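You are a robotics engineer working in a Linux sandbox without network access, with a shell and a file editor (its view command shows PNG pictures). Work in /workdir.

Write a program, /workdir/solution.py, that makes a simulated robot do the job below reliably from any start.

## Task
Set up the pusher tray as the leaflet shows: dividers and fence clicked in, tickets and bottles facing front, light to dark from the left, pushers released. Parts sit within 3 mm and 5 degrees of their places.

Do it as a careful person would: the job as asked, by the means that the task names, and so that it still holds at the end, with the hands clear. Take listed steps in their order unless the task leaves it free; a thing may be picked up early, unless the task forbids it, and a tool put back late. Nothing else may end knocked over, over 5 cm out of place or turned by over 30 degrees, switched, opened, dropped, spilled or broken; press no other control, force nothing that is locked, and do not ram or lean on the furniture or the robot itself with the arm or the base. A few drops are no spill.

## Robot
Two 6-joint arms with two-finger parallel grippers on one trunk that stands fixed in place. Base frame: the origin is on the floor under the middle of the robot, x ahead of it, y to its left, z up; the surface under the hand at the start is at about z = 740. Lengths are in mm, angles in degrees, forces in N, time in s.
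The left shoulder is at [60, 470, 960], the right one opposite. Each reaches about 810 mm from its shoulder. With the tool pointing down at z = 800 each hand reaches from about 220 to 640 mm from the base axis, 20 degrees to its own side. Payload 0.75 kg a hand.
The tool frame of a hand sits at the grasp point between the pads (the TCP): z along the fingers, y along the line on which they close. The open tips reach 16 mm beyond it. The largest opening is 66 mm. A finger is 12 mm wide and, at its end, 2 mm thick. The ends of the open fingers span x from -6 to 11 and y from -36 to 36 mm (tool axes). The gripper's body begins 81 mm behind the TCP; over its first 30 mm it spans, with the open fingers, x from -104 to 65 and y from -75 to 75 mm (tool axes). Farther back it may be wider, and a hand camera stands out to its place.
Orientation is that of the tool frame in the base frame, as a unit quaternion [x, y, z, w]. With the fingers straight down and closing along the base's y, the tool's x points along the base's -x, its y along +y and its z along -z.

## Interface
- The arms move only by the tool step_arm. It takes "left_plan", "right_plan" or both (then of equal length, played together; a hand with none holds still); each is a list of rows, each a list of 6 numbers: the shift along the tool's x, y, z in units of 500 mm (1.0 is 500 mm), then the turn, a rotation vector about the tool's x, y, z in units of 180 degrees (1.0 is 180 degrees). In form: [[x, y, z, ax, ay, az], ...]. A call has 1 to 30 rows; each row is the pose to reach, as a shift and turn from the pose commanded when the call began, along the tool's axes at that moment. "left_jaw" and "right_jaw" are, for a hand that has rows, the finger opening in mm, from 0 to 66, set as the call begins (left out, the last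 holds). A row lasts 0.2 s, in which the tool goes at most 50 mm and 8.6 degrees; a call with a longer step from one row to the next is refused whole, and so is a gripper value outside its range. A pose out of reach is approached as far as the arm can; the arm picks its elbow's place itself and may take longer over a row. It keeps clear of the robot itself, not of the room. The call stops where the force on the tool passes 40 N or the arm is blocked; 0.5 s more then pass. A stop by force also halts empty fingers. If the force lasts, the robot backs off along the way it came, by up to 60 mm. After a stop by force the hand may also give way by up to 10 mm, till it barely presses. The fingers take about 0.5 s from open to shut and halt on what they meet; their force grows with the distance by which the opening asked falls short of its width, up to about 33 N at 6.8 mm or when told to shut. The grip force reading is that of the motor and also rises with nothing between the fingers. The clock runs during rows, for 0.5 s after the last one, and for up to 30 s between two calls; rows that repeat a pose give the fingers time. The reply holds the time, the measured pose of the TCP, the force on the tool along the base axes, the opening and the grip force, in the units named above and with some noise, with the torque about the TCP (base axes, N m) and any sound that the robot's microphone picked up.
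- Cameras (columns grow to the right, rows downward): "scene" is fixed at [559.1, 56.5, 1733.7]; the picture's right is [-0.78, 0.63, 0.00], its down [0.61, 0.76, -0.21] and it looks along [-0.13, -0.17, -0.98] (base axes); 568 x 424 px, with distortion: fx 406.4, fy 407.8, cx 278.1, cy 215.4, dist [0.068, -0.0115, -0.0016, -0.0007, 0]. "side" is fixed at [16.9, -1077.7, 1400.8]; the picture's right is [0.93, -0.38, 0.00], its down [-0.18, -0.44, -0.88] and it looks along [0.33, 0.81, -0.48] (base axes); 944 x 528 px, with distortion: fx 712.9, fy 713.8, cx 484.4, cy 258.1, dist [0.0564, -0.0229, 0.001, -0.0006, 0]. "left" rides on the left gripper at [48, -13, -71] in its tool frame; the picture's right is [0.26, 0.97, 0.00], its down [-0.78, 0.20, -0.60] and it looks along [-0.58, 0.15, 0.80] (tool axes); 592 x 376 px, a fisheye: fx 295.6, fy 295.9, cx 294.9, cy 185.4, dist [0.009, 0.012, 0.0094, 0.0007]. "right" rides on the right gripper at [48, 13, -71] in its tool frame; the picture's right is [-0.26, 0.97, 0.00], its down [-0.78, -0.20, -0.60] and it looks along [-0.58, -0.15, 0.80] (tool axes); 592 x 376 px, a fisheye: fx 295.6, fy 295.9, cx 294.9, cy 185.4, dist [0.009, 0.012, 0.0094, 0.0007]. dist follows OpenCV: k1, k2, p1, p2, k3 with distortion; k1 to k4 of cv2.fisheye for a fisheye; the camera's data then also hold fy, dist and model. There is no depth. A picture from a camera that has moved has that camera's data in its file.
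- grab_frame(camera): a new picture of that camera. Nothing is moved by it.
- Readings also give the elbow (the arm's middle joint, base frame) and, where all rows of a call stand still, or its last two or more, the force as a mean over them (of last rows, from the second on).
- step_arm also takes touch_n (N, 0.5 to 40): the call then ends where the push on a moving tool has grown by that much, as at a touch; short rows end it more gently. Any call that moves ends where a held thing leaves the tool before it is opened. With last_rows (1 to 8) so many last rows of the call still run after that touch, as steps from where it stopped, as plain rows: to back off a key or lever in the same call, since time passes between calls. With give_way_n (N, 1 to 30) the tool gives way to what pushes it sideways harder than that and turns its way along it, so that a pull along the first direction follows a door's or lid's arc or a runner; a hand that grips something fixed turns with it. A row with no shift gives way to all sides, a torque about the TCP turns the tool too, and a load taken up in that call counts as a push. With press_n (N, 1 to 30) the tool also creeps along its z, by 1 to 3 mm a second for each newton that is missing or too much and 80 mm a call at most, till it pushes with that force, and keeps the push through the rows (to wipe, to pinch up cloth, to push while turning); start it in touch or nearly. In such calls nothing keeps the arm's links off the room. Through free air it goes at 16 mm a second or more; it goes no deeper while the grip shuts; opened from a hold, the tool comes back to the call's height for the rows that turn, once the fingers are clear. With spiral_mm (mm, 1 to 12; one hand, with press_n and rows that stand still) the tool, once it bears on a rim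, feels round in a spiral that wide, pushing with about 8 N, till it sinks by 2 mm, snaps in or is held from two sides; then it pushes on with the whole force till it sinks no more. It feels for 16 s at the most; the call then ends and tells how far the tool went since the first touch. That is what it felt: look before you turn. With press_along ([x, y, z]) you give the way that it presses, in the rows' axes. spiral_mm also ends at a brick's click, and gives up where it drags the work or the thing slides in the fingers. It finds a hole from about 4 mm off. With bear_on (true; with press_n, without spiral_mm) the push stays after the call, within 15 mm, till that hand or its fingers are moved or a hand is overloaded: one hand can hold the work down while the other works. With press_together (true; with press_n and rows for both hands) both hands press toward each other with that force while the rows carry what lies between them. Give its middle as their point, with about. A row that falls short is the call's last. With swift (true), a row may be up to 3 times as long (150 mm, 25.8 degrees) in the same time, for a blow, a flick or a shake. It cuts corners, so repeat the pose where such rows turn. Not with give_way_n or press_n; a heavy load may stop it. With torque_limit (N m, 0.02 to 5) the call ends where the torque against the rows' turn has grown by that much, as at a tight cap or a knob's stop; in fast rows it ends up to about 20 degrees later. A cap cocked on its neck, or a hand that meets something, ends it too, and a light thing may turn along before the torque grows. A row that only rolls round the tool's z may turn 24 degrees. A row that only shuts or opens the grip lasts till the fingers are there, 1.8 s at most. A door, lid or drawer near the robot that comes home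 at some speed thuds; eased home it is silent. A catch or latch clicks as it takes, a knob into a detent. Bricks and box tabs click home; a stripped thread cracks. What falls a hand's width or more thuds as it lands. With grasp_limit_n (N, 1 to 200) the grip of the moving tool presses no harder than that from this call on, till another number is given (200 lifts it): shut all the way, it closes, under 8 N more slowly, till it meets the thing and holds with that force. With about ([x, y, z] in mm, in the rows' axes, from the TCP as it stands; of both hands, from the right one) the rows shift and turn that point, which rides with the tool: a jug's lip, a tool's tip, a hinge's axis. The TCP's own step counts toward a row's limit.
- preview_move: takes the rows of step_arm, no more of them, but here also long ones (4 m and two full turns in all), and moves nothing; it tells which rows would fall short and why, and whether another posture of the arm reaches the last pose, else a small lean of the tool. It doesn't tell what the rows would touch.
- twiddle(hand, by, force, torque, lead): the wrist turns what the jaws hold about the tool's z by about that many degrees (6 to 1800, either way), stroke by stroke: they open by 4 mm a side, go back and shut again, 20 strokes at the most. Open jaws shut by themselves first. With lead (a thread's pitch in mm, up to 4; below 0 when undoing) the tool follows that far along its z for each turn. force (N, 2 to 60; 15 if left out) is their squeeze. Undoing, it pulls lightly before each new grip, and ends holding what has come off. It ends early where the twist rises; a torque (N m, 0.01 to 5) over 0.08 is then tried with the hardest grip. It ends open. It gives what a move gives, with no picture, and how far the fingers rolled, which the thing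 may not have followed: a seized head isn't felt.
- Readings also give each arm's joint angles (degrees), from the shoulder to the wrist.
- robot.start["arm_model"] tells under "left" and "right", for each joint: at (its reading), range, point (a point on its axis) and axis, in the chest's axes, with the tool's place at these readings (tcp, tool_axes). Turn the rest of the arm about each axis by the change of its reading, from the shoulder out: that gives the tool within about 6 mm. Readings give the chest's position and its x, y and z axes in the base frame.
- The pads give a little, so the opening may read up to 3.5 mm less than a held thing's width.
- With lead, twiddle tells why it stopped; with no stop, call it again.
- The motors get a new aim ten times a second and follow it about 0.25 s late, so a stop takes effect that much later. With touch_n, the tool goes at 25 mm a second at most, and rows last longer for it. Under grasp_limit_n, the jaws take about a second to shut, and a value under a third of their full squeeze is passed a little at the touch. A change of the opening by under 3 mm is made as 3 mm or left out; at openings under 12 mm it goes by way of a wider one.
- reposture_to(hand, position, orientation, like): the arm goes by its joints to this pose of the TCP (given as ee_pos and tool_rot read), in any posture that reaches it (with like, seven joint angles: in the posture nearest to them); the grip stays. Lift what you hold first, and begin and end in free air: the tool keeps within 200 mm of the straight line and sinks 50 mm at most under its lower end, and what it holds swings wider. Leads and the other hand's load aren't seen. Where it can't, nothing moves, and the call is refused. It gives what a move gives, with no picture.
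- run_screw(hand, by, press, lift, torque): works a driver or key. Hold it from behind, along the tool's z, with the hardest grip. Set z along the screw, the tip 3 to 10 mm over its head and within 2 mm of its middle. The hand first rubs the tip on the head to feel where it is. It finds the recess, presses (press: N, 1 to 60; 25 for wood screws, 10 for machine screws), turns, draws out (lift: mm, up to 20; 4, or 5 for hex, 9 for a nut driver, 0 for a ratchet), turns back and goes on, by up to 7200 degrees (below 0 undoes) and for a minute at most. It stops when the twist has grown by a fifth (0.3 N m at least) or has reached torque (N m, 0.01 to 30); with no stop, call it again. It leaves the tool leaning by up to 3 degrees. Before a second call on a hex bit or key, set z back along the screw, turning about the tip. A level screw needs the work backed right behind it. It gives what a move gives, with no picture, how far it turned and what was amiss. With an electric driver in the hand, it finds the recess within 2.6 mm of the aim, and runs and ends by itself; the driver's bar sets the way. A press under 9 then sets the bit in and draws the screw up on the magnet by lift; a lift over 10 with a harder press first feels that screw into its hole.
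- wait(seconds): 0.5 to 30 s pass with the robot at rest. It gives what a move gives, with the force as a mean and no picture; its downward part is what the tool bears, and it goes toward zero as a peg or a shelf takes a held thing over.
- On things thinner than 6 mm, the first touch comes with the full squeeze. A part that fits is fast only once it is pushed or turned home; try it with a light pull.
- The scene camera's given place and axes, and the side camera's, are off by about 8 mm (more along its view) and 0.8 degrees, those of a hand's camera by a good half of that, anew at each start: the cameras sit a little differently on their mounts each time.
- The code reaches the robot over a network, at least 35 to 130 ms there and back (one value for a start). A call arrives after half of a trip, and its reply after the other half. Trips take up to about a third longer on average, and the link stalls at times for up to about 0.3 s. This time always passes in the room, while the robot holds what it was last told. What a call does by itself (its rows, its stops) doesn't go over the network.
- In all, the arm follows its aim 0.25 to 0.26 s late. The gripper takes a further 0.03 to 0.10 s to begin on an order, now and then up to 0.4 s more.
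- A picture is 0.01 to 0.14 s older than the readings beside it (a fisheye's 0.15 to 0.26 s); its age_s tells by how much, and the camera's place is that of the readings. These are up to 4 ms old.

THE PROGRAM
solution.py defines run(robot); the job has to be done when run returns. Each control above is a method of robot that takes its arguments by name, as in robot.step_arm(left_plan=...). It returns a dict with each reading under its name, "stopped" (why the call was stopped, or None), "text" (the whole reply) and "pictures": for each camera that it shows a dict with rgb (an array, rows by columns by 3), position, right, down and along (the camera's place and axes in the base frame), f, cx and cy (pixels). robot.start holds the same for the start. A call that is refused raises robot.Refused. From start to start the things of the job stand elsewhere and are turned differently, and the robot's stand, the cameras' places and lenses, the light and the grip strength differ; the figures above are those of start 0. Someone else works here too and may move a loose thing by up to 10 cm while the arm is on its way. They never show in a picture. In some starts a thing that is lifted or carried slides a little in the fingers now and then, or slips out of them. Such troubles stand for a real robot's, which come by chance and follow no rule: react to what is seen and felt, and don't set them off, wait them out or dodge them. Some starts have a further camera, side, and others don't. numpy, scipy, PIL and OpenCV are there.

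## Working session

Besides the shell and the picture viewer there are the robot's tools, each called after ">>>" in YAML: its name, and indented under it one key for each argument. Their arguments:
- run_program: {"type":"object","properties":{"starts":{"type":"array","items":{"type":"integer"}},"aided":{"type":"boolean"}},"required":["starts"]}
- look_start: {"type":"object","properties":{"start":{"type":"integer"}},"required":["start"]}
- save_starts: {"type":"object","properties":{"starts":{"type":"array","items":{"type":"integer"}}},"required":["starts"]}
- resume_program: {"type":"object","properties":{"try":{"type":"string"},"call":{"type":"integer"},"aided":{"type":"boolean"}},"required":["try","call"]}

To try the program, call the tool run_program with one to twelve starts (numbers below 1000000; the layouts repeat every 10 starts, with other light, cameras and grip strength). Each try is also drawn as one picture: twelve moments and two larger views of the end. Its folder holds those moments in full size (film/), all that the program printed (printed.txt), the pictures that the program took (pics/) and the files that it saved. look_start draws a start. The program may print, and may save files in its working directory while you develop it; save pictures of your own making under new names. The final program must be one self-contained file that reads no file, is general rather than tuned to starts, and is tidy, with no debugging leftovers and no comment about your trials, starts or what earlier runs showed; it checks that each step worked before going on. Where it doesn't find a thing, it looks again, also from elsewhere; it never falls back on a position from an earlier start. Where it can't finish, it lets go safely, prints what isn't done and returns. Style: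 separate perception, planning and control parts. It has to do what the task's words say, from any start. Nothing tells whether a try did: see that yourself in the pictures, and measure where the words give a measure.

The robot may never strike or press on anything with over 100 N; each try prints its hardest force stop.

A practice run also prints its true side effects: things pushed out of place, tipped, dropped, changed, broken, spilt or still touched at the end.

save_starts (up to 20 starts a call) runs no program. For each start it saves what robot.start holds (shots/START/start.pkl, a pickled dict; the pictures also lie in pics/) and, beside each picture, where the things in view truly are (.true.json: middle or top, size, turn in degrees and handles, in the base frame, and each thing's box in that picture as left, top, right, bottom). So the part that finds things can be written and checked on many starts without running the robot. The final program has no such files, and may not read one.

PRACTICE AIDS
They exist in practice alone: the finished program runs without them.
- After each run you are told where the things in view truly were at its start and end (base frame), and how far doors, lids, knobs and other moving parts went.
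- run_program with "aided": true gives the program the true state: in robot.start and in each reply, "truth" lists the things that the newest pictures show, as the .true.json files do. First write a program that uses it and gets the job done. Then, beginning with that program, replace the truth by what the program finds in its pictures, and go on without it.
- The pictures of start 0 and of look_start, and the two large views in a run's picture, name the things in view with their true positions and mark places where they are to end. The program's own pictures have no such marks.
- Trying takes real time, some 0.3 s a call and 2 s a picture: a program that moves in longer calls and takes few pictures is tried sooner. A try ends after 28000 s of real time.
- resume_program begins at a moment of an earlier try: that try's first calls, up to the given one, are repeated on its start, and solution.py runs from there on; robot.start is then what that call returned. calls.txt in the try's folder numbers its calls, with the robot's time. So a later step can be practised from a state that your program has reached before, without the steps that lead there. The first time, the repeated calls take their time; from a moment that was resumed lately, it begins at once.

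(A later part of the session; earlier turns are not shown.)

View /workdir/v/a.png

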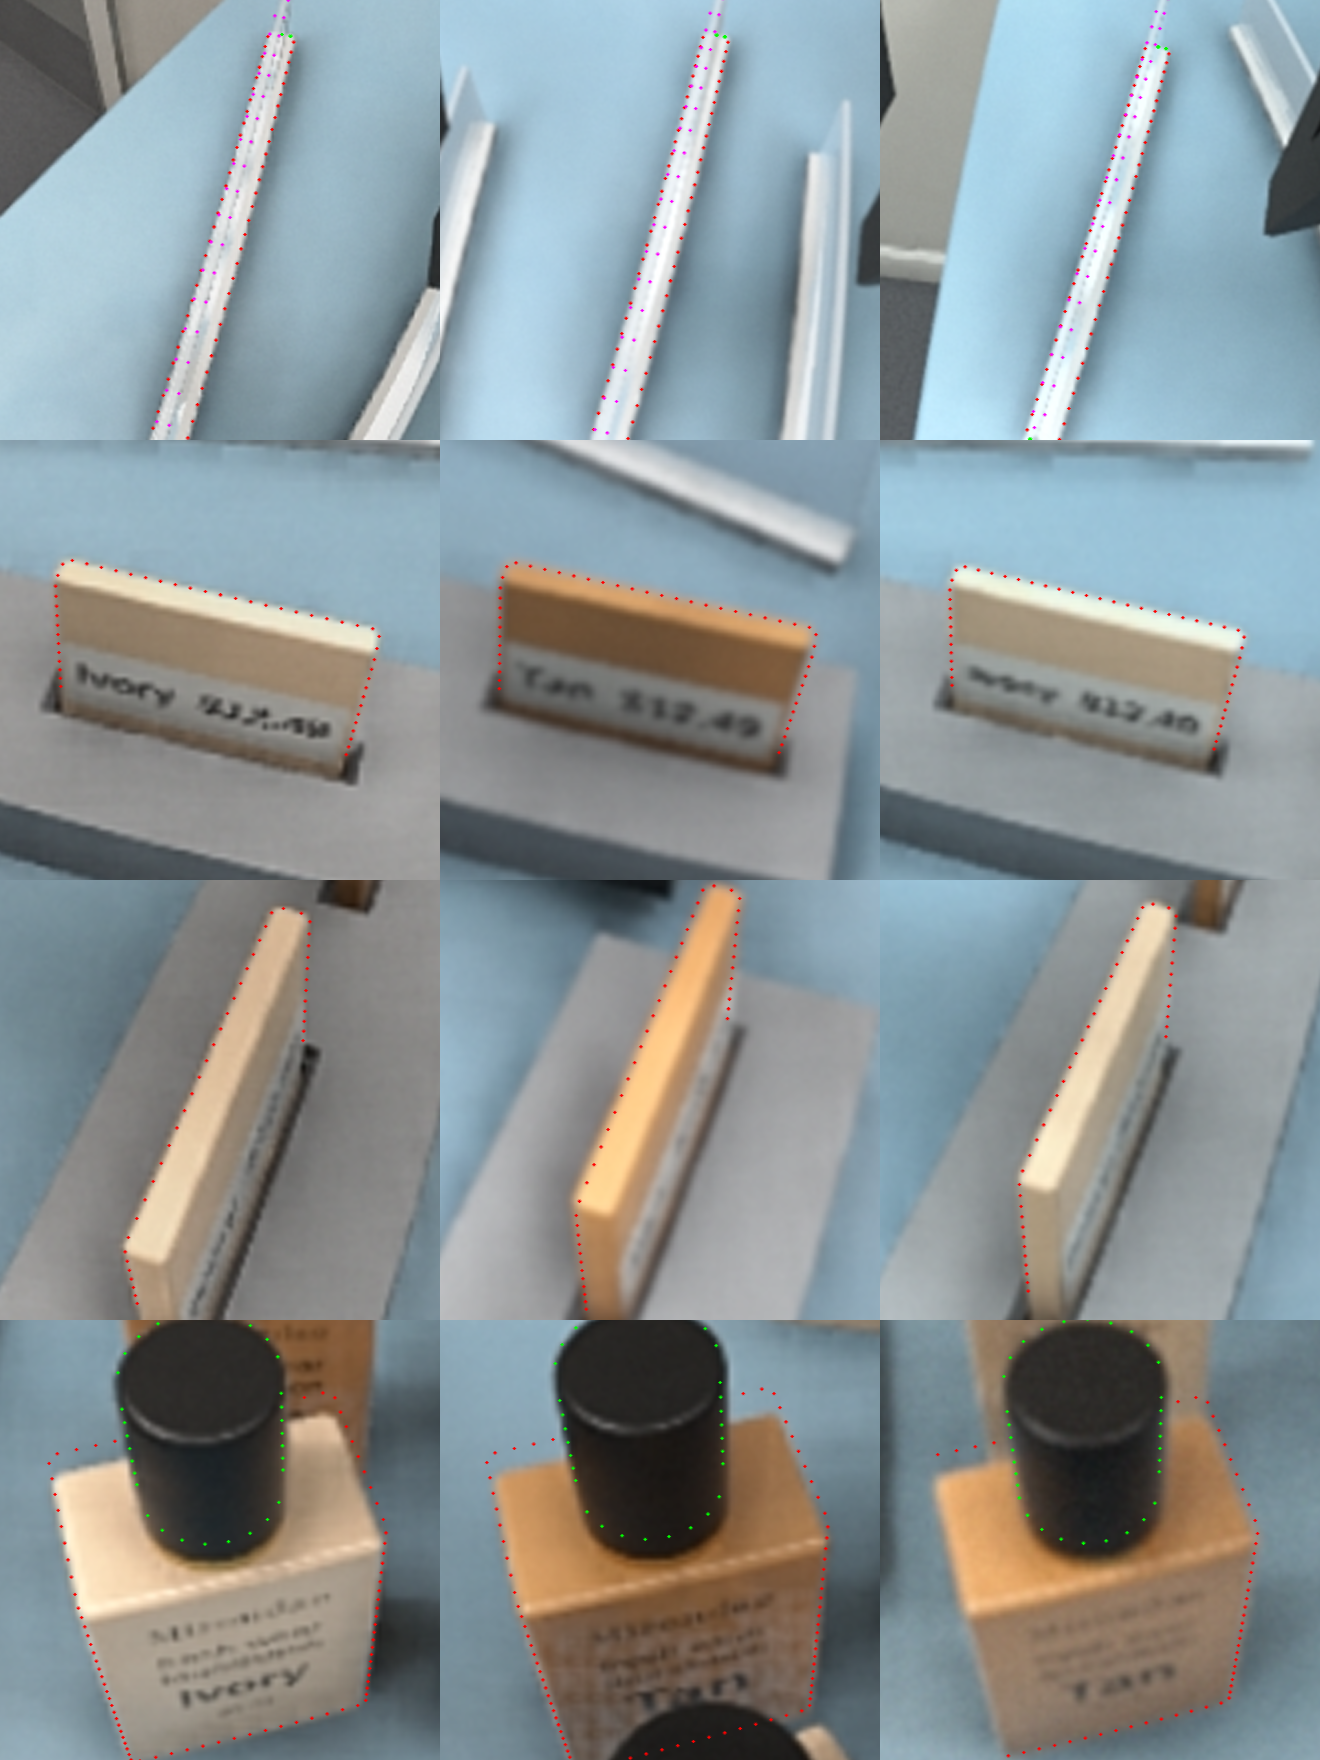

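```bash
cd /workdir && ls -la . src dev runs | head -120 && wc -l src/* dev/* && cat build.py
```

```text
.:
total 92
drwxr-xr-x  9 agent agent  4096 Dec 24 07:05 .
drwxr-xr-x 22 root  root   4096 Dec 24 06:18 ..
-rw-r--r--  1 agent agent   559 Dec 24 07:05 build.py
drwxr-xr-x  2 agent agent  4096 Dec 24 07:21 dev
-rw-r--r--  1 agent agent   763 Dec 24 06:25 mont.py
drwxr-xr-x  2 agent agent  4096 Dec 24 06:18 pics
drwxr-xr-x 22 agent agent  4096 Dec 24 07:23 runs
drwxr-xr-x 22 agent agent  4096 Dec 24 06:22 shots
-rw-r--r--  1 agent agent 46208 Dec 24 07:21 solution.py
drwxr-xr-x  2 agent agent  4096 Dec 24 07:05 src
drwxr-xr-x  3 agent agent  4096 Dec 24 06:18 start0
drwxr-xr-x  2 agent agent  4096 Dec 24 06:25 v

dev:
total 1532
drwxr-xr-x 2 agent agent    4096 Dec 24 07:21 .
drwxr-xr-x 9 agent agent    4096 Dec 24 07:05 ..
-rw-r--r-- 1 agent agent     407 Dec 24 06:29 a1.py
-rw-r--r-- 1 agent agent    2137 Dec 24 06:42 a10.py
-rw-r--r-- 1 agent agent     712 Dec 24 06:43 a11.py
-rw-r--r-- 1 agent agent    1518 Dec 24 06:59 a12.py
-rw-r--r-- 1 agent agent    1397 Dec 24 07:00 a13.py
-rw-r--r-- 1 agent agent     947 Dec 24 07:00 a14.py
-rw-r--r-- 1 agent agent    1090 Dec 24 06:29 a2.py
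-rw-r--r-- 1 agent agent     534 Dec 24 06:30 a3.py
-rw-r--r-- 1 agent agent     869 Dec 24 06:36 a4.py
-rw-r--r-- 1 agent agent    2346 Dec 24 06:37 a5.py
-rw-r--r-- 1 agent agent    4123 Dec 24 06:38 a6.py
-rw-r--r-- 1 agent agent    2503 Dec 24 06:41 a7.py
-rw-r--r-- 1 agent agent    1966 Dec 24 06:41 a8.py
-rw-r--r-- 1 agent agent     714 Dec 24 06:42 a9.py
-rw-r--r-- 1 agent agent    2161 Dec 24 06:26 base.py
-rw-r--r-- 1 agent agent    1613 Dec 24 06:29 cam.py
-rw-r--r-- 1 agent agent    3634 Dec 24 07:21 common.py
-rw-r--r-- 1 agent agent    1592 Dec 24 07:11 e1.py
-rw-r--r-- 1 agent agent    1769 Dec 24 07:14 e2.py
-rw-r--r-- 1 agent agent     864 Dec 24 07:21 e3.py
-rw-r--r-- 1 agent agent    2638 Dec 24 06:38 finger.pkl
-rw-r--r-- 1 agent agent    1368 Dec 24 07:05 rec.py
-rw-r--r-- 1 agent agent    1908 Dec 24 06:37 t.py
-rw-r--r-- 1 agent agent 1450462 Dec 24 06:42 trayfits.pkl
-rw-r--r-- 1 agent agent    4745 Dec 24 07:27 u.py

runs:
total 88
drwxr-xr-x 22 agent agent 4096 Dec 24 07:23 .
drwxr-xr-x  9 agent agent 4096 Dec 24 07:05 ..
drwxr-xr-x  4 agent agent 4096 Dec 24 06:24 002_start0
drwxr-xr-x  4 agent agent 4096 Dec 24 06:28 003_start0
drwxr-xr-x  4 agent agent 4096 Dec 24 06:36 004_start0
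drwxr-xr-x  4 agent agent 4096 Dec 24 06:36 004_start1
drwxr-xr-x  4 agent agent 4096 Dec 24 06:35 004_start2
drwxr-xr-x  4 agent agent 4096 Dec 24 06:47 005_start0
drwxr-xr-x  4 agent agent 4096 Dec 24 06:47 005_start1
drwxr-xr-x  4 agent agent 4096 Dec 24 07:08 006_start0
drwxr-xr-x  4 agent agent 4096 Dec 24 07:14 007_start0
drwxr-xr-x  4 agent agent 4096 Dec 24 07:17 008_start0
drwxr-xr-x  4 agent agent 4096 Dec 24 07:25 009_start20
drwxr-xr-x  4 agent agent 4096 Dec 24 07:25 009_start21
drwxr-xr-x  4 agent agent 4096 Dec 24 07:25 009_start22
drwxr-xr-x  4 agent agent 4096 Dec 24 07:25 009_start23
drwxr-xr-x  4 agent agent 4096 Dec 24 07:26 009_start24
drwxr-xr-x  4 agent agent 4096 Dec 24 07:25 009_start25
drwxr-xr-x  4 agent agent 4096 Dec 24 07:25 009_start26
drwxr-xr-x  4 agent agent 4096 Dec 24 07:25 009_start27
drwxr-xr-x  4 agent agent 4096 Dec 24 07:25 009_start28
drwxr-xr-x  4 agent agent 4096 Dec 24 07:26 009_start29

src:
total 56
drwxr-xr-x 2 agent agent  4096 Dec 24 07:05 .
drwxr-xr-x 9 agent agent  4096 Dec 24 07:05 ..
-rw-r--r-- 1 agent agent  2000 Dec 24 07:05 a_geometry.py
-rw-r--r-- 1 agent agent  3093 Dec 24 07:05 b_kin.py
-rw-r--r-- 1 agent agent 15567 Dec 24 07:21 c_view.py
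-rw-r--r-- 1 agent agent  2839 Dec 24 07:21 d_fingers.py
-rw-r--r-- 1 agent agent  7689 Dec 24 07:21 e_things.py
-rw-r--r-- 1 agent agent  9154 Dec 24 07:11 g_hand.py
     81 src/a_geometry.py
     64 src/b_kin.py
    296 src/c_view.py
     54 src/d_fingers.py
    155 src/e_things.py
    178 src/g_hand.py
      8 dev/a1.py
     40 dev/a10.py
     11 dev/a11.py
     25 dev/a12.py
     17 dev/a13.py
     12 dev/a14.py
     19 dev/a2.py
     12 dev/a3.py
     13 dev/a4.py
     31 dev/a5.py
     69 dev/a6.py
     36 dev/a7.py
     28 dev/a8.py
      9 dev/a9.py
     39 dev/base.py
     31 dev/cam.py
     62 dev/common.py
     28 dev/e1.py
     31 dev/e2.py
     17 dev/e3.py
     11 dev/finger.pkl
     30 dev/rec.py
     39 dev/t.py
   8216 dev/trayfits.pkl
     76 dev/u.py
   9738 total
import sys,glob,pickle,base64
src=''.join(open(f).read() for f in sorted(glob.glob('/workdir/src/*.py')))
if len(sys.argv)>1:
    src+=open('/workdir/dev/rec.py').read()+open('/workdir/dev/common.py').read()+open(sys.argv[1]).read()
    if len(sys.argv)>2:
        notes=pickle.load(open(f'/workdir/runs/{sys.argv[2]}/log.pkl','rb'))[2]
        n,_,k=[x for x in notes if x[1]=='check '+sys.argv[3]][-1]
        src+=f'\nRESUME=({n},{base64.b64encode(k["state"])!r})\n';print('resume at',n)
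compile(src,'s','exec');open('/workdir/solution.py','w').write(src)
```

```bash
cd /workdir && cat src/a_geometry.py src/b_kin.py src/c_view.py
```

```text
import copy

import cv2
import numpy as np
from scipy.spatial.transform import Rotation


# ======================================================================================
# Geometry: poses are 4 x 4 matrices, lengths are in mm and angles in degrees
# ======================================================================================

def turn(vector):
    """Rotation matrix of a rotation vector."""
    return cv2.Rodrigues(np.radians(np.asarray(vector, float)))[0]


def turn_vector(matrix):
    return Rotation.from_matrix(matrix[:3, :3]).as_rotvec(degrees=True)


def pose(position=(0, 0, 0), rotation=None):
    matrix = np.eye(4)
    matrix[:3, 3] = position
    if rotation is not None:
        matrix[:3, :3] = rotation
    return matrix


def shift(x=0.0, y=0.0, z=0.0):
    return pose((x, y, z))


def spin(x=0.0, y=0.0, z=0.0):
    return pose(rotation=turn((x, y, z)))


def nudge(six):
    """Pose of a shift and a rotation vector."""
    return pose(six[:3], turn(six[3:6]))


def as_six(matrix):
    return np.r_[matrix[:3, 3], turn_vector(matrix)]


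def inverse(matrix):
    return pose(-matrix[:3, :3].T @ matrix[:3, 3], matrix[:3, :3].T)


def carry(matrix, points):
    return np.asarray(points, float) @ matrix[:3, :3].T + matrix[:3, 3]


def flat_pose(x, y, z, yaw):
    return pose((x, y, z), turn((0, 0, yaw)))


def yaw_of(matrix):
    return np.degrees(np.arctan2(matrix[1, 0], matrix[0, 0]))


def wrap(angle, period=360.0):
    return (angle + period / 2) % period - period / 2


def unit(vectors):
    return vectors / (np.linalg.norm(vectors, axis=-1, keepdims=True) + 1e-12)


def norm(vector):
    return float(np.linalg.norm(vector))


def jacobian(function, x, step=1e-3):
    """Value and forward-difference derivative of a vector function."""
    value = function(x)
    columns = [(function(x + step * e) - value) / step for e in np.eye(len(x))]
    return value, np.stack(columns, axis=-1)


FINGERS_DOWN = pose(rotation=np.diag([-1.0, 1.0, -1.0]))


class Linkage:
    """Kinematics of one arm, built from the robot's own description of it."""

    def __init__(self, model, chest):
        moving = [i for i, (low, high) in enumerate(model["range"]) if high > low]
        self.moving = moving
        self.home = np.array(model["at"])[moving]
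        self.limits = np.array(model["range"])[moving]
        self.points = carry(chest, np.array(model["point"])[moving])
        self.axes = unit(np.array(model["axis"])[moving] @ chest[:3, :3].T)
        left, _, right = np.linalg.svd(np.array(model["tool_axes"]).T)
        self.home_tool = chest @ pose(model["tcp"], left @ right)
        self.shoulder = self.points[1]
        self.wrist_back = norm(self.home_tool[:3, 3] - self.points[4])

    def with_errors(self, errors):
        """The same arm with joint offsets (6), longer links (2), a displaced tool (6) and base (6)."""
        other = copy.deepcopy(self)
        other.home = self.home - errors[0:6]
        for length, first, last, carried in ((errors[6], 1, 2, 2), (errors[7], 2, 4, 3)):
            growth = length * unit(self.points[last] - self.points[first])
            other.points[carried:] += growth
            other.home_tool[:3, 3] += growth
        base = pose(self.shoulder) @ nudge(errors[14:20]) @ pose(-self.shoulder)
        other.points, other.axes = carry(base, other.points), self.axes @ base[:3, :3].T
        other.home_tool = base @ other.home_tool @ nudge(errors[8:14])
        return other

    def chain(self, angles):
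        """Tool pose, and a point on the axis of each joint with the axis's direction."""
        moved = np.eye(4)
        points, axes = np.empty((6, 3)), np.empty((6, 3))
        for i in range(6):
            points[i] = carry(moved, self.points[i])
            axes[i] = moved[:3, :3] @ self.axes[i]
            rotation = turn(self.axes[i] * (angles[i] - self.home[i]))
            moved = moved @ pose(self.points[i] - rotation @ self.points[i], rotation)
        return moved @ self.home_tool, points, axes

    def forward(self, angles):
        return self.chain(angles)[0]

    def rates(self, angles):
        """Tool pose, and the tool's shift and turn (base axes) for a degree of each joint."""
        tool, points, axes = self.chain(angles)
        return tool, np.vstack([np.radians(np.cross(axes, tool[:3, 3] - points)).T, axes.T])

    def solve(self, goal, angles):
        """Joint angles near the given ones that reach the goal, or None."""
        angles = np.array(angles, float)
        for _ in range(40):
            tool, rates = self.rates(angles)
            miss = np.r_[goal[:3, 3] - tool[:3, 3], turn_vector(goal[:3, :3] @ tool[:3, :3].T)]
            if np.abs(miss).max() < 2e-3:
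                return angles
            step = np.linalg.solve(rates.T @ rates + 1e-4 * np.eye(6), rates.T @ miss)
            angles += step / max(1.0, np.abs(step).max() / 20)
        return None

    def stretch(self, tool):
        """Distance from the shoulder to the wrist."""
        return norm(tool[:3, 3] - self.wrist_back * tool[:3, 2] - self.shoulder)


# ======================================================================================
# Perception: cameras and fitting of edge models
# ======================================================================================

BLOOM = 0.25    # pixels by which bright areas spill over their edges


class View:
    """One picture with its lens model; `blocked` marks the pixels that the fingers hide."""

    def __init__(self, picture):
        self.rgb = np.ascontiguousarray(picture["rgb"][..., :3], np.uint8)
        self.size = np.array(self.rgb.shape[1::-1])
        self.focal = np.array([picture["f"], picture.get("fy", picture["f"])])
        self.centre = np.array([picture["cx"], picture["cy"]])
        self.dist = np.r_[picture.get("dist", []), np.zeros(5)][:5]
        self.fisheye = picture.get("model") == "fisheye"
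        left, _, right = np.linalg.svd(np.c_[picture["right"], picture["down"], picture["along"]])
        self.stated = pose(picture["position"], left @ right)
        self.pose = self.stated
        self.blocked = np.zeros(self.rgb.shape[:2], np.uint8)
        self.smooth = cv2.GaussianBlur(self.rgb.astype(np.float32), (0, 0), 0.7)
        red, green, blue = self.smooth.transpose(2, 0, 1)
        self.images = {"grey": (red + green + blue) / 3, "pale": red.copy(), "warm": red - blue, "red": red - green}

    def project(self, points):
        """Pixels of points given in the camera's frame."""
        k = self.dist
        if self.fisheye:
            radius = np.hypot(points[..., 0], points[..., 1]) + 1e-9
            angle = np.arctan2(radius, points[..., 2])
            a2 = np.minimum(angle * angle, 2.5)
            bent = angle * (1 + a2 * (k[0] + a2 * (k[1] + a2 * (k[2] + a2 * k[3]))))
            return points[..., :2] * (bent / radius)[..., None] * self.focal + self.centre
        depth = np.maximum(points[..., 2], 1.0)
        x, y = points[..., 0] / depth, points[..., 1] / depth
        r2 = np.minimum(x * x + y * y, 2.0)
        gain = 1 + r2 * (k[0] + r2 * (k[1] + r2 * k[4]))
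        bent = np.stack([x * gain + 2 * k[2] * x * y + k[3] * (r2 + 2 * x * x),
                         y * gain + k[2] * (r2 + 2 * y * y) + 2 * k[3] * x * y], axis=-1)
        return bent * self.focal + self.centre

    def rays(self, pixels):
        """Directions in the room along which the given pixels look."""
        wanted = (np.asarray(pixels, float) - self.centre) / self.focal
        flat = wanted.copy()
        for _ in range(10):
            radius = np.linalg.norm(flat, axis=-1, keepdims=True) + 1e-9
            if self.fisheye:
                rays = np.concatenate([flat * np.sin(radius) / radius, np.cos(radius)], axis=-1)
            else:
                rays = unit(np.concatenate([flat, np.ones_like(radius)], axis=-1))
            flat += wanted - (self.project(1000 * rays) - self.centre) / self.focal
        return rays @ self.pose[:3, :3].T

    def on_level(self, pixels, height):
        """Points at a given height that the pixels show."""
        rays = self.rays(pixels)
        return self.pose[:3, 3] + rays * (height - self.pose[2, 3]) / np.minimum(rays[..., 2:], -1e-3)

    def pixels(self, points, frame=None):
        """Pixels of points given in the room, or in a frame that stands in the room."""
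        to_camera = inverse(self.pose) if frame is None else inverse(self.pose) @ frame
        return self.project(carry(to_camera, points))

    def shows(self, pixels, border=3):
        """Which pixels lie in the picture and are not hidden by the fingers."""
        inside = ((pixels > border) & (pixels < self.size - 1 - border)).all(axis=-1)
        index = np.clip(np.round(pixels), 0, self.size - 1).astype(int)
        return inside & (self.blocked[index[..., 1], index[..., 0]] == 0)


def sample(image, pixels):
    """Bilinear values of an image at an array of pixels."""
    flat = np.asarray(pixels, np.float32).reshape(-1, 2)
    width = 4096
    padded = np.zeros((-(-max(len(flat), 1) // width) * width, 2), np.float32)
    padded[:len(flat)] = flat
    values = cv2.remap(image, padded.reshape(-1, width, 2), None, cv2.INTER_LINEAR,
                       borderMode=cv2.BORDER_REPLICATE)
    values = values.reshape((-1,) + image.shape[2:])[:len(flat)]
    return values.reshape(pixels.shape[:-1] + image.shape[2:])


class Edges:
    """Points along the straight edges of a thing, in the thing's own frame, as one kind of image shows them.

    An edge is (start, end, bright, faces): `bright` points to its brighter side, and `faces` holds
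    the normal of a face that has to be in view, and optionally of one that has to be turned away.
    `boxes` are parts of the thing that can hide the edges.
    """

    def __init__(self, image, edges, spacing=4.0, boxes=()):
        self.image, self.listed = image, edges
        self.boxes = [(np.eye(4), np.array(low, float), np.array(high, float)) for low, high in boxes]
        rows = []
        for start, end, bright, faces in edges:
            start, end = np.array(start, float), np.array(end, float)
            count = max(1, int(round(norm(end - start) / spacing)))
            seen, unseen = (list(faces) + [(0, 0, 0)] * 2)[:2]
            for part in (np.arange(count) + 0.5) / count:
                rows.append(np.r_[start + part * (end - start), unit(end - start), bright, seen, unseen])
        self.rows = np.array(rows)

    points = property(lambda self: self.rows[:, 0:3])
    along = property(lambda self: self.rows[:, 3:6])
    bright = property(lambda self: self.rows[:, 6:9])

    def facing(self, eye):
        """Which points show as an edge from the given place."""
        sight = unit(eye - self.points)
        seen, unseen = self.rows[:, 9:12], self.rows[:, 12:15]
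        return (((sight * seen).sum(axis=1) > 0.04) | ~seen.any(axis=1)) & \
               (((sight * unseen).sum(axis=1) < -0.02) | ~unseen.any(axis=1))


def box_outline(low, high, sign=1.0, skip=()):
    """The edges that can form the outline of a box; sign 1 for a box darker than what lies behind."""
    corners = np.array([low, high], float)
    edges = []
    for axis in range(3):
        a, b = (axis + 1) % 3, (axis + 2) % 3
        for i in (0, 1):
            for j in (0, 1):
                start, first, second = corners[0].copy(), np.zeros(3), np.zeros(3)
                start[a], start[b] = corners[i, a], corners[j, b]
                end = start.copy()
                end[axis] = corners[1, axis]
                first[a], second[b] = 2 * i - 1, 2 * j - 1
                for seen, unseen in ((first, second), (second, first)):
                    if not any((seen == s).all() or (unseen == s).all() for s in np.array(skip).reshape(-1, 3)):
                        edges.append((start, end, sign * (first + second), (seen, unseen)))
    return edges


def top_outline(low, high, height):
    """The edges of a level rectangle that is brighter than what lies round it."""
    (x0, y0), (x1, y1) = low, high
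    ring = np.array([(x0, y0, height), (x1, y0, height), (x1, y1, height), (x0, y1, height)], float)
    return [(a, b, unit(np.cross((0, 0, 1), b - a)), [(0, 0, 1)]) for a, b in zip(ring, np.roll(ring, -1, axis=0))]


def cylinder_outline(radius, bottom, top, sides=20):
    """The edges that can form the outline of a dark upright cylinder."""
    def outward(angle):
        return turn((0, 0, angle))[:, 0]

    edges, up, half = [], np.array([0.0, 0.0, 1.0]), 180.0 / sides
    for angle in np.arange(sides) * 2 * half:
        out = outward(angle)
        middle, aside = radius * out, np.cross(up, out)
        for sense in (1, -1):
            edges.append((middle + (bottom + 2) * up, middle + (top - 2) * up, out,
                          [outward(angle + sense * (half + 2)), outward(angle - sense * (half + 2))]))
        edges.append((middle + top * up - aside, middle + top * up + aside, out + up, [up, out]))
        edges.append((middle + bottom * up - aside, middle + bottom * up + aside, out - up, [out]))
    return edges


def hidden_by(boxes, eye, points):
    """Which points lie behind one of the boxes (frame, low corner, high corner)."""
    hidden = np.zeros(len(points), bool)
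    for frame, low, high in boxes:
        back = inverse(frame)
        origin = carry(back, eye)
        way = carry(back, points) - origin
        way[np.abs(way) < 1e-9] = 1e-9
        first, second = (low - origin) / way, (high - origin) / way
        enter, leave = np.minimum(first, second).max(axis=1), np.maximum(first, second).min(axis=1)
        hidden |= (enter < leave) & (leave > 0) & (enter < 1 - 4 / np.linalg.norm(way, axis=1))
    return hidden


def edge_pixels(view, edges, placed, boxes=()):
    """Indices, pixels and bright-side normals of the edge points in view; `placed` maps to the camera."""
    eye = inverse(placed)[:3, 3]
    pixels = view.project(carry(placed, edges.points))
    index = np.flatnonzero(edges.facing(eye) & view.shows(pixels))
    index = index[~hidden_by(edges.boxes + list(boxes), eye, edges.points[index])]
    pixels, points = pixels[index], edges.points[index]
    along = view.project(carry(placed, points + 0.1 * edges.along[index])) - pixels
    normals = unit(along[:, ::-1] * [-1, 1])
    aside = view.project(carry(placed, points + 0.1 * edges.bright[index])) - pixels
    return index, pixels, normals * np.sign((aside * normals).sum(axis=1))[:, None]


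def find_steps(image, pixels, normals, reach):
    """Offset along each normal to the best rise of the image within reach, and its steepness."""
    offsets = np.arange(-reach - 0.5, reach + 0.6, 0.5)
    profile = sample(image, pixels[:, None] + normals[:, None] * offsets[None, :, None])
    slope = profile[:, 2:] - profile[:, :-2]
    peaks = (slope[:, 1:-1] >= slope[:, :-2]) & (slope[:, 1:-1] >= slope[:, 2:])
    liking = np.sqrt(np.maximum(slope[:, 1:-1], 0)) * peaks * (1 - 0.4 * (offsets[2:-2] / reach) ** 2)
    best, row = liking.argmax(axis=1) + 1, np.arange(len(pixels))
    before, top, after = slope[row, best - 1], slope[row, best], slope[row, best + 1]
    between = np.clip(0.5 * (before - after) / np.minimum(before - 2 * top + after, -1e-6), -1, 1)
    return offsets[best + 1] + 0.5 * between + BLOOM, np.where(liking.max(axis=1) > 0, top, 0.0)


class Fit:
    """Result of an edge fit: parameters, what the picture tells of them, and the share of points found."""

    def __init__(self, x, information, found, looked_for):
        self.x, self.information, self.found, self.looked_for = x, information, found, looked_for
        self.share = found / max(looked_for, 1)


def fit_edges(parts, spread, x=None, reaches=(12, 8, 5, 3, 2, 2), least_step=4.0):
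    """Fit parameters so that edge models lie on the edges in pictures.

    A part is (view, edges, place, boxes); place(x) maps the edges' frame to the camera's.
    `spread` holds the standard deviations of the parameters about zero, or their covariance.
    """
    spread = np.asarray(spread, float)
    prior = np.linalg.inv(spread) if spread.ndim == 2 else np.diag(spread ** -2.0)
    x = np.zeros(len(prior)) if x is None else np.array(x, float)
    information, found, looked_for = 0 * prior, 0, 0
    for reach in reaches:
        matches, looked_for = [], 0
        for view, edges, place, boxes in parts:
            index, pixels, normals = edge_pixels(view, edges, place(x), boxes)
            looked_for += len(index)
            if len(index):
                offset, steepness = find_steps(view.images[edges.image], pixels, normals, reach)
                good = steepness > least_step
                matches.append((view, place, edges.points[index[good]], normals[good],
                                (pixels + normals * offset[:, None])[good]))
        if sum(len(match[2]) for match in matches) < 6:
            return Fit(x, 0 * prior, 0, looked_for)

        def misses(values):
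            return np.concatenate([((view.project(carry(place(values), points)) - targets) * normals).sum(axis=1)
                                   for view, place, points, normals, targets in matches])

        miss, slopes = jacobian(misses, x)
        noise = 0.5 + 0.25 * reach
        step = np.zeros(len(x))
        for _ in range(4):
            weight = 1 / (1 + ((miss + slopes @ step) / (0.2 * reach)) ** 2) ** 2 / noise ** 2
            information = slopes.T @ (slopes * weight[:, None])
            step = -np.linalg.solve(information + prior, slopes.T @ (miss * weight) + prior @ x)
        x = x + step
        found = int((np.abs(miss + slopes @ step) < 0.8).sum())
    return Fit(x, information, found, looked_for)


def soft_slopes(view, image, blur):
    """Direction of the slope of an image at each pixel, faded where the slope is weak or hidden."""
    soft = cv2.GaussianBlur(view.images[image], (0, 0), blur)
    slopes = np.dstack([cv2.Sobel(soft, cv2.CV_32F, 1, 0), cv2.Sobel(soft, cv2.CV_32F, 0, 1)]) / 8
    slopes /= np.linalg.norm(slopes, axis=2, keepdims=True) + 6.0 / blur
    slopes[view.blocked > 0] = 0
    return slopes


def sweep(view, shape, frame, half, yaws, step, blur):
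    """How well a picture supports a thing at each place of a grid in a frame's x-y plane, for each yaw.

    Gives the grid's coordinates, the summed support and the number of edge points in view.
    """
    xs, ys = (np.arange(-int(size / step), int(size / step) + 1) * step for size in half)
    pad = int(shape.radius / step) + 2
    wide = np.stack(np.meshgrid(*(np.arange(-pad, len(v) + pad) * step + v[0] for v in (xs, ys)), indexing="ij"), -1)
    to_camera = inverse(view.pose) @ frame
    eye = inverse(to_camera)[:3, 3]
    support, count = np.zeros((2, len(yaws), len(xs), len(ys)), np.float32)
    for edges in shape.layers:
        slopes = soft_slopes(view, edges.image, blur)
        rows = Edges(edges.image, edges.listed, shape.coarse).rows
        for level in np.unique(np.round(rows[:, 2])):
            points = np.dstack([wide, np.full(wide.shape[:2], level)])
            pixels = view.project(carry(to_camera, points))
            slope = sample(slopes, pixels)
            # The image's slope as a direction in the frame, square to the line of sight.
            rise = np.stack([((view.project(carry(to_camera, points + axis)) - pixels) * slope).sum(axis=-1)
                             for axis in np.eye(3)], axis=-1)
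            rise = (unit(rise) * np.linalg.norm(slope, axis=-1, keepdims=True)).astype(np.float32)
            sight = unit(eye - points).astype(np.float32)
            twist, shown = np.cross(sight, rise), view.shows(pixels)
            for k, yaw in enumerate(yaws):
                chosen = rows[np.round(rows[:, 2]) == level, :15].reshape(-1, 5, 3) @ turn((0, 0, yaw)).T
                for point, along, bright, seen, unseen in chosen.astype(np.float32):
                    i, j = pad + np.round(point[:2] / step).astype(int)
                    window = np.s_[i:i + len(xs), j:j + len(ys)]
                    valid = shown[window] & (np.abs(sight[window] @ along) < 0.97)
                    if seen.any():
                        valid &= sight[window] @ seen > 0.04
                    if unseen.any():
                        valid &= sight[window] @ unseen < -0.02
                    agreement = (twist[window] @ along) * np.sign(sight[window] @ np.cross(bright, along))
                    agreement /= np.sqrt(np.maximum(1 - (sight[window] @ along) ** 2, 0.05))
                    support[k] += valid * agreement * np.abs(agreement)
                    count[k] += valid
    return xs, ys, support, count
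```

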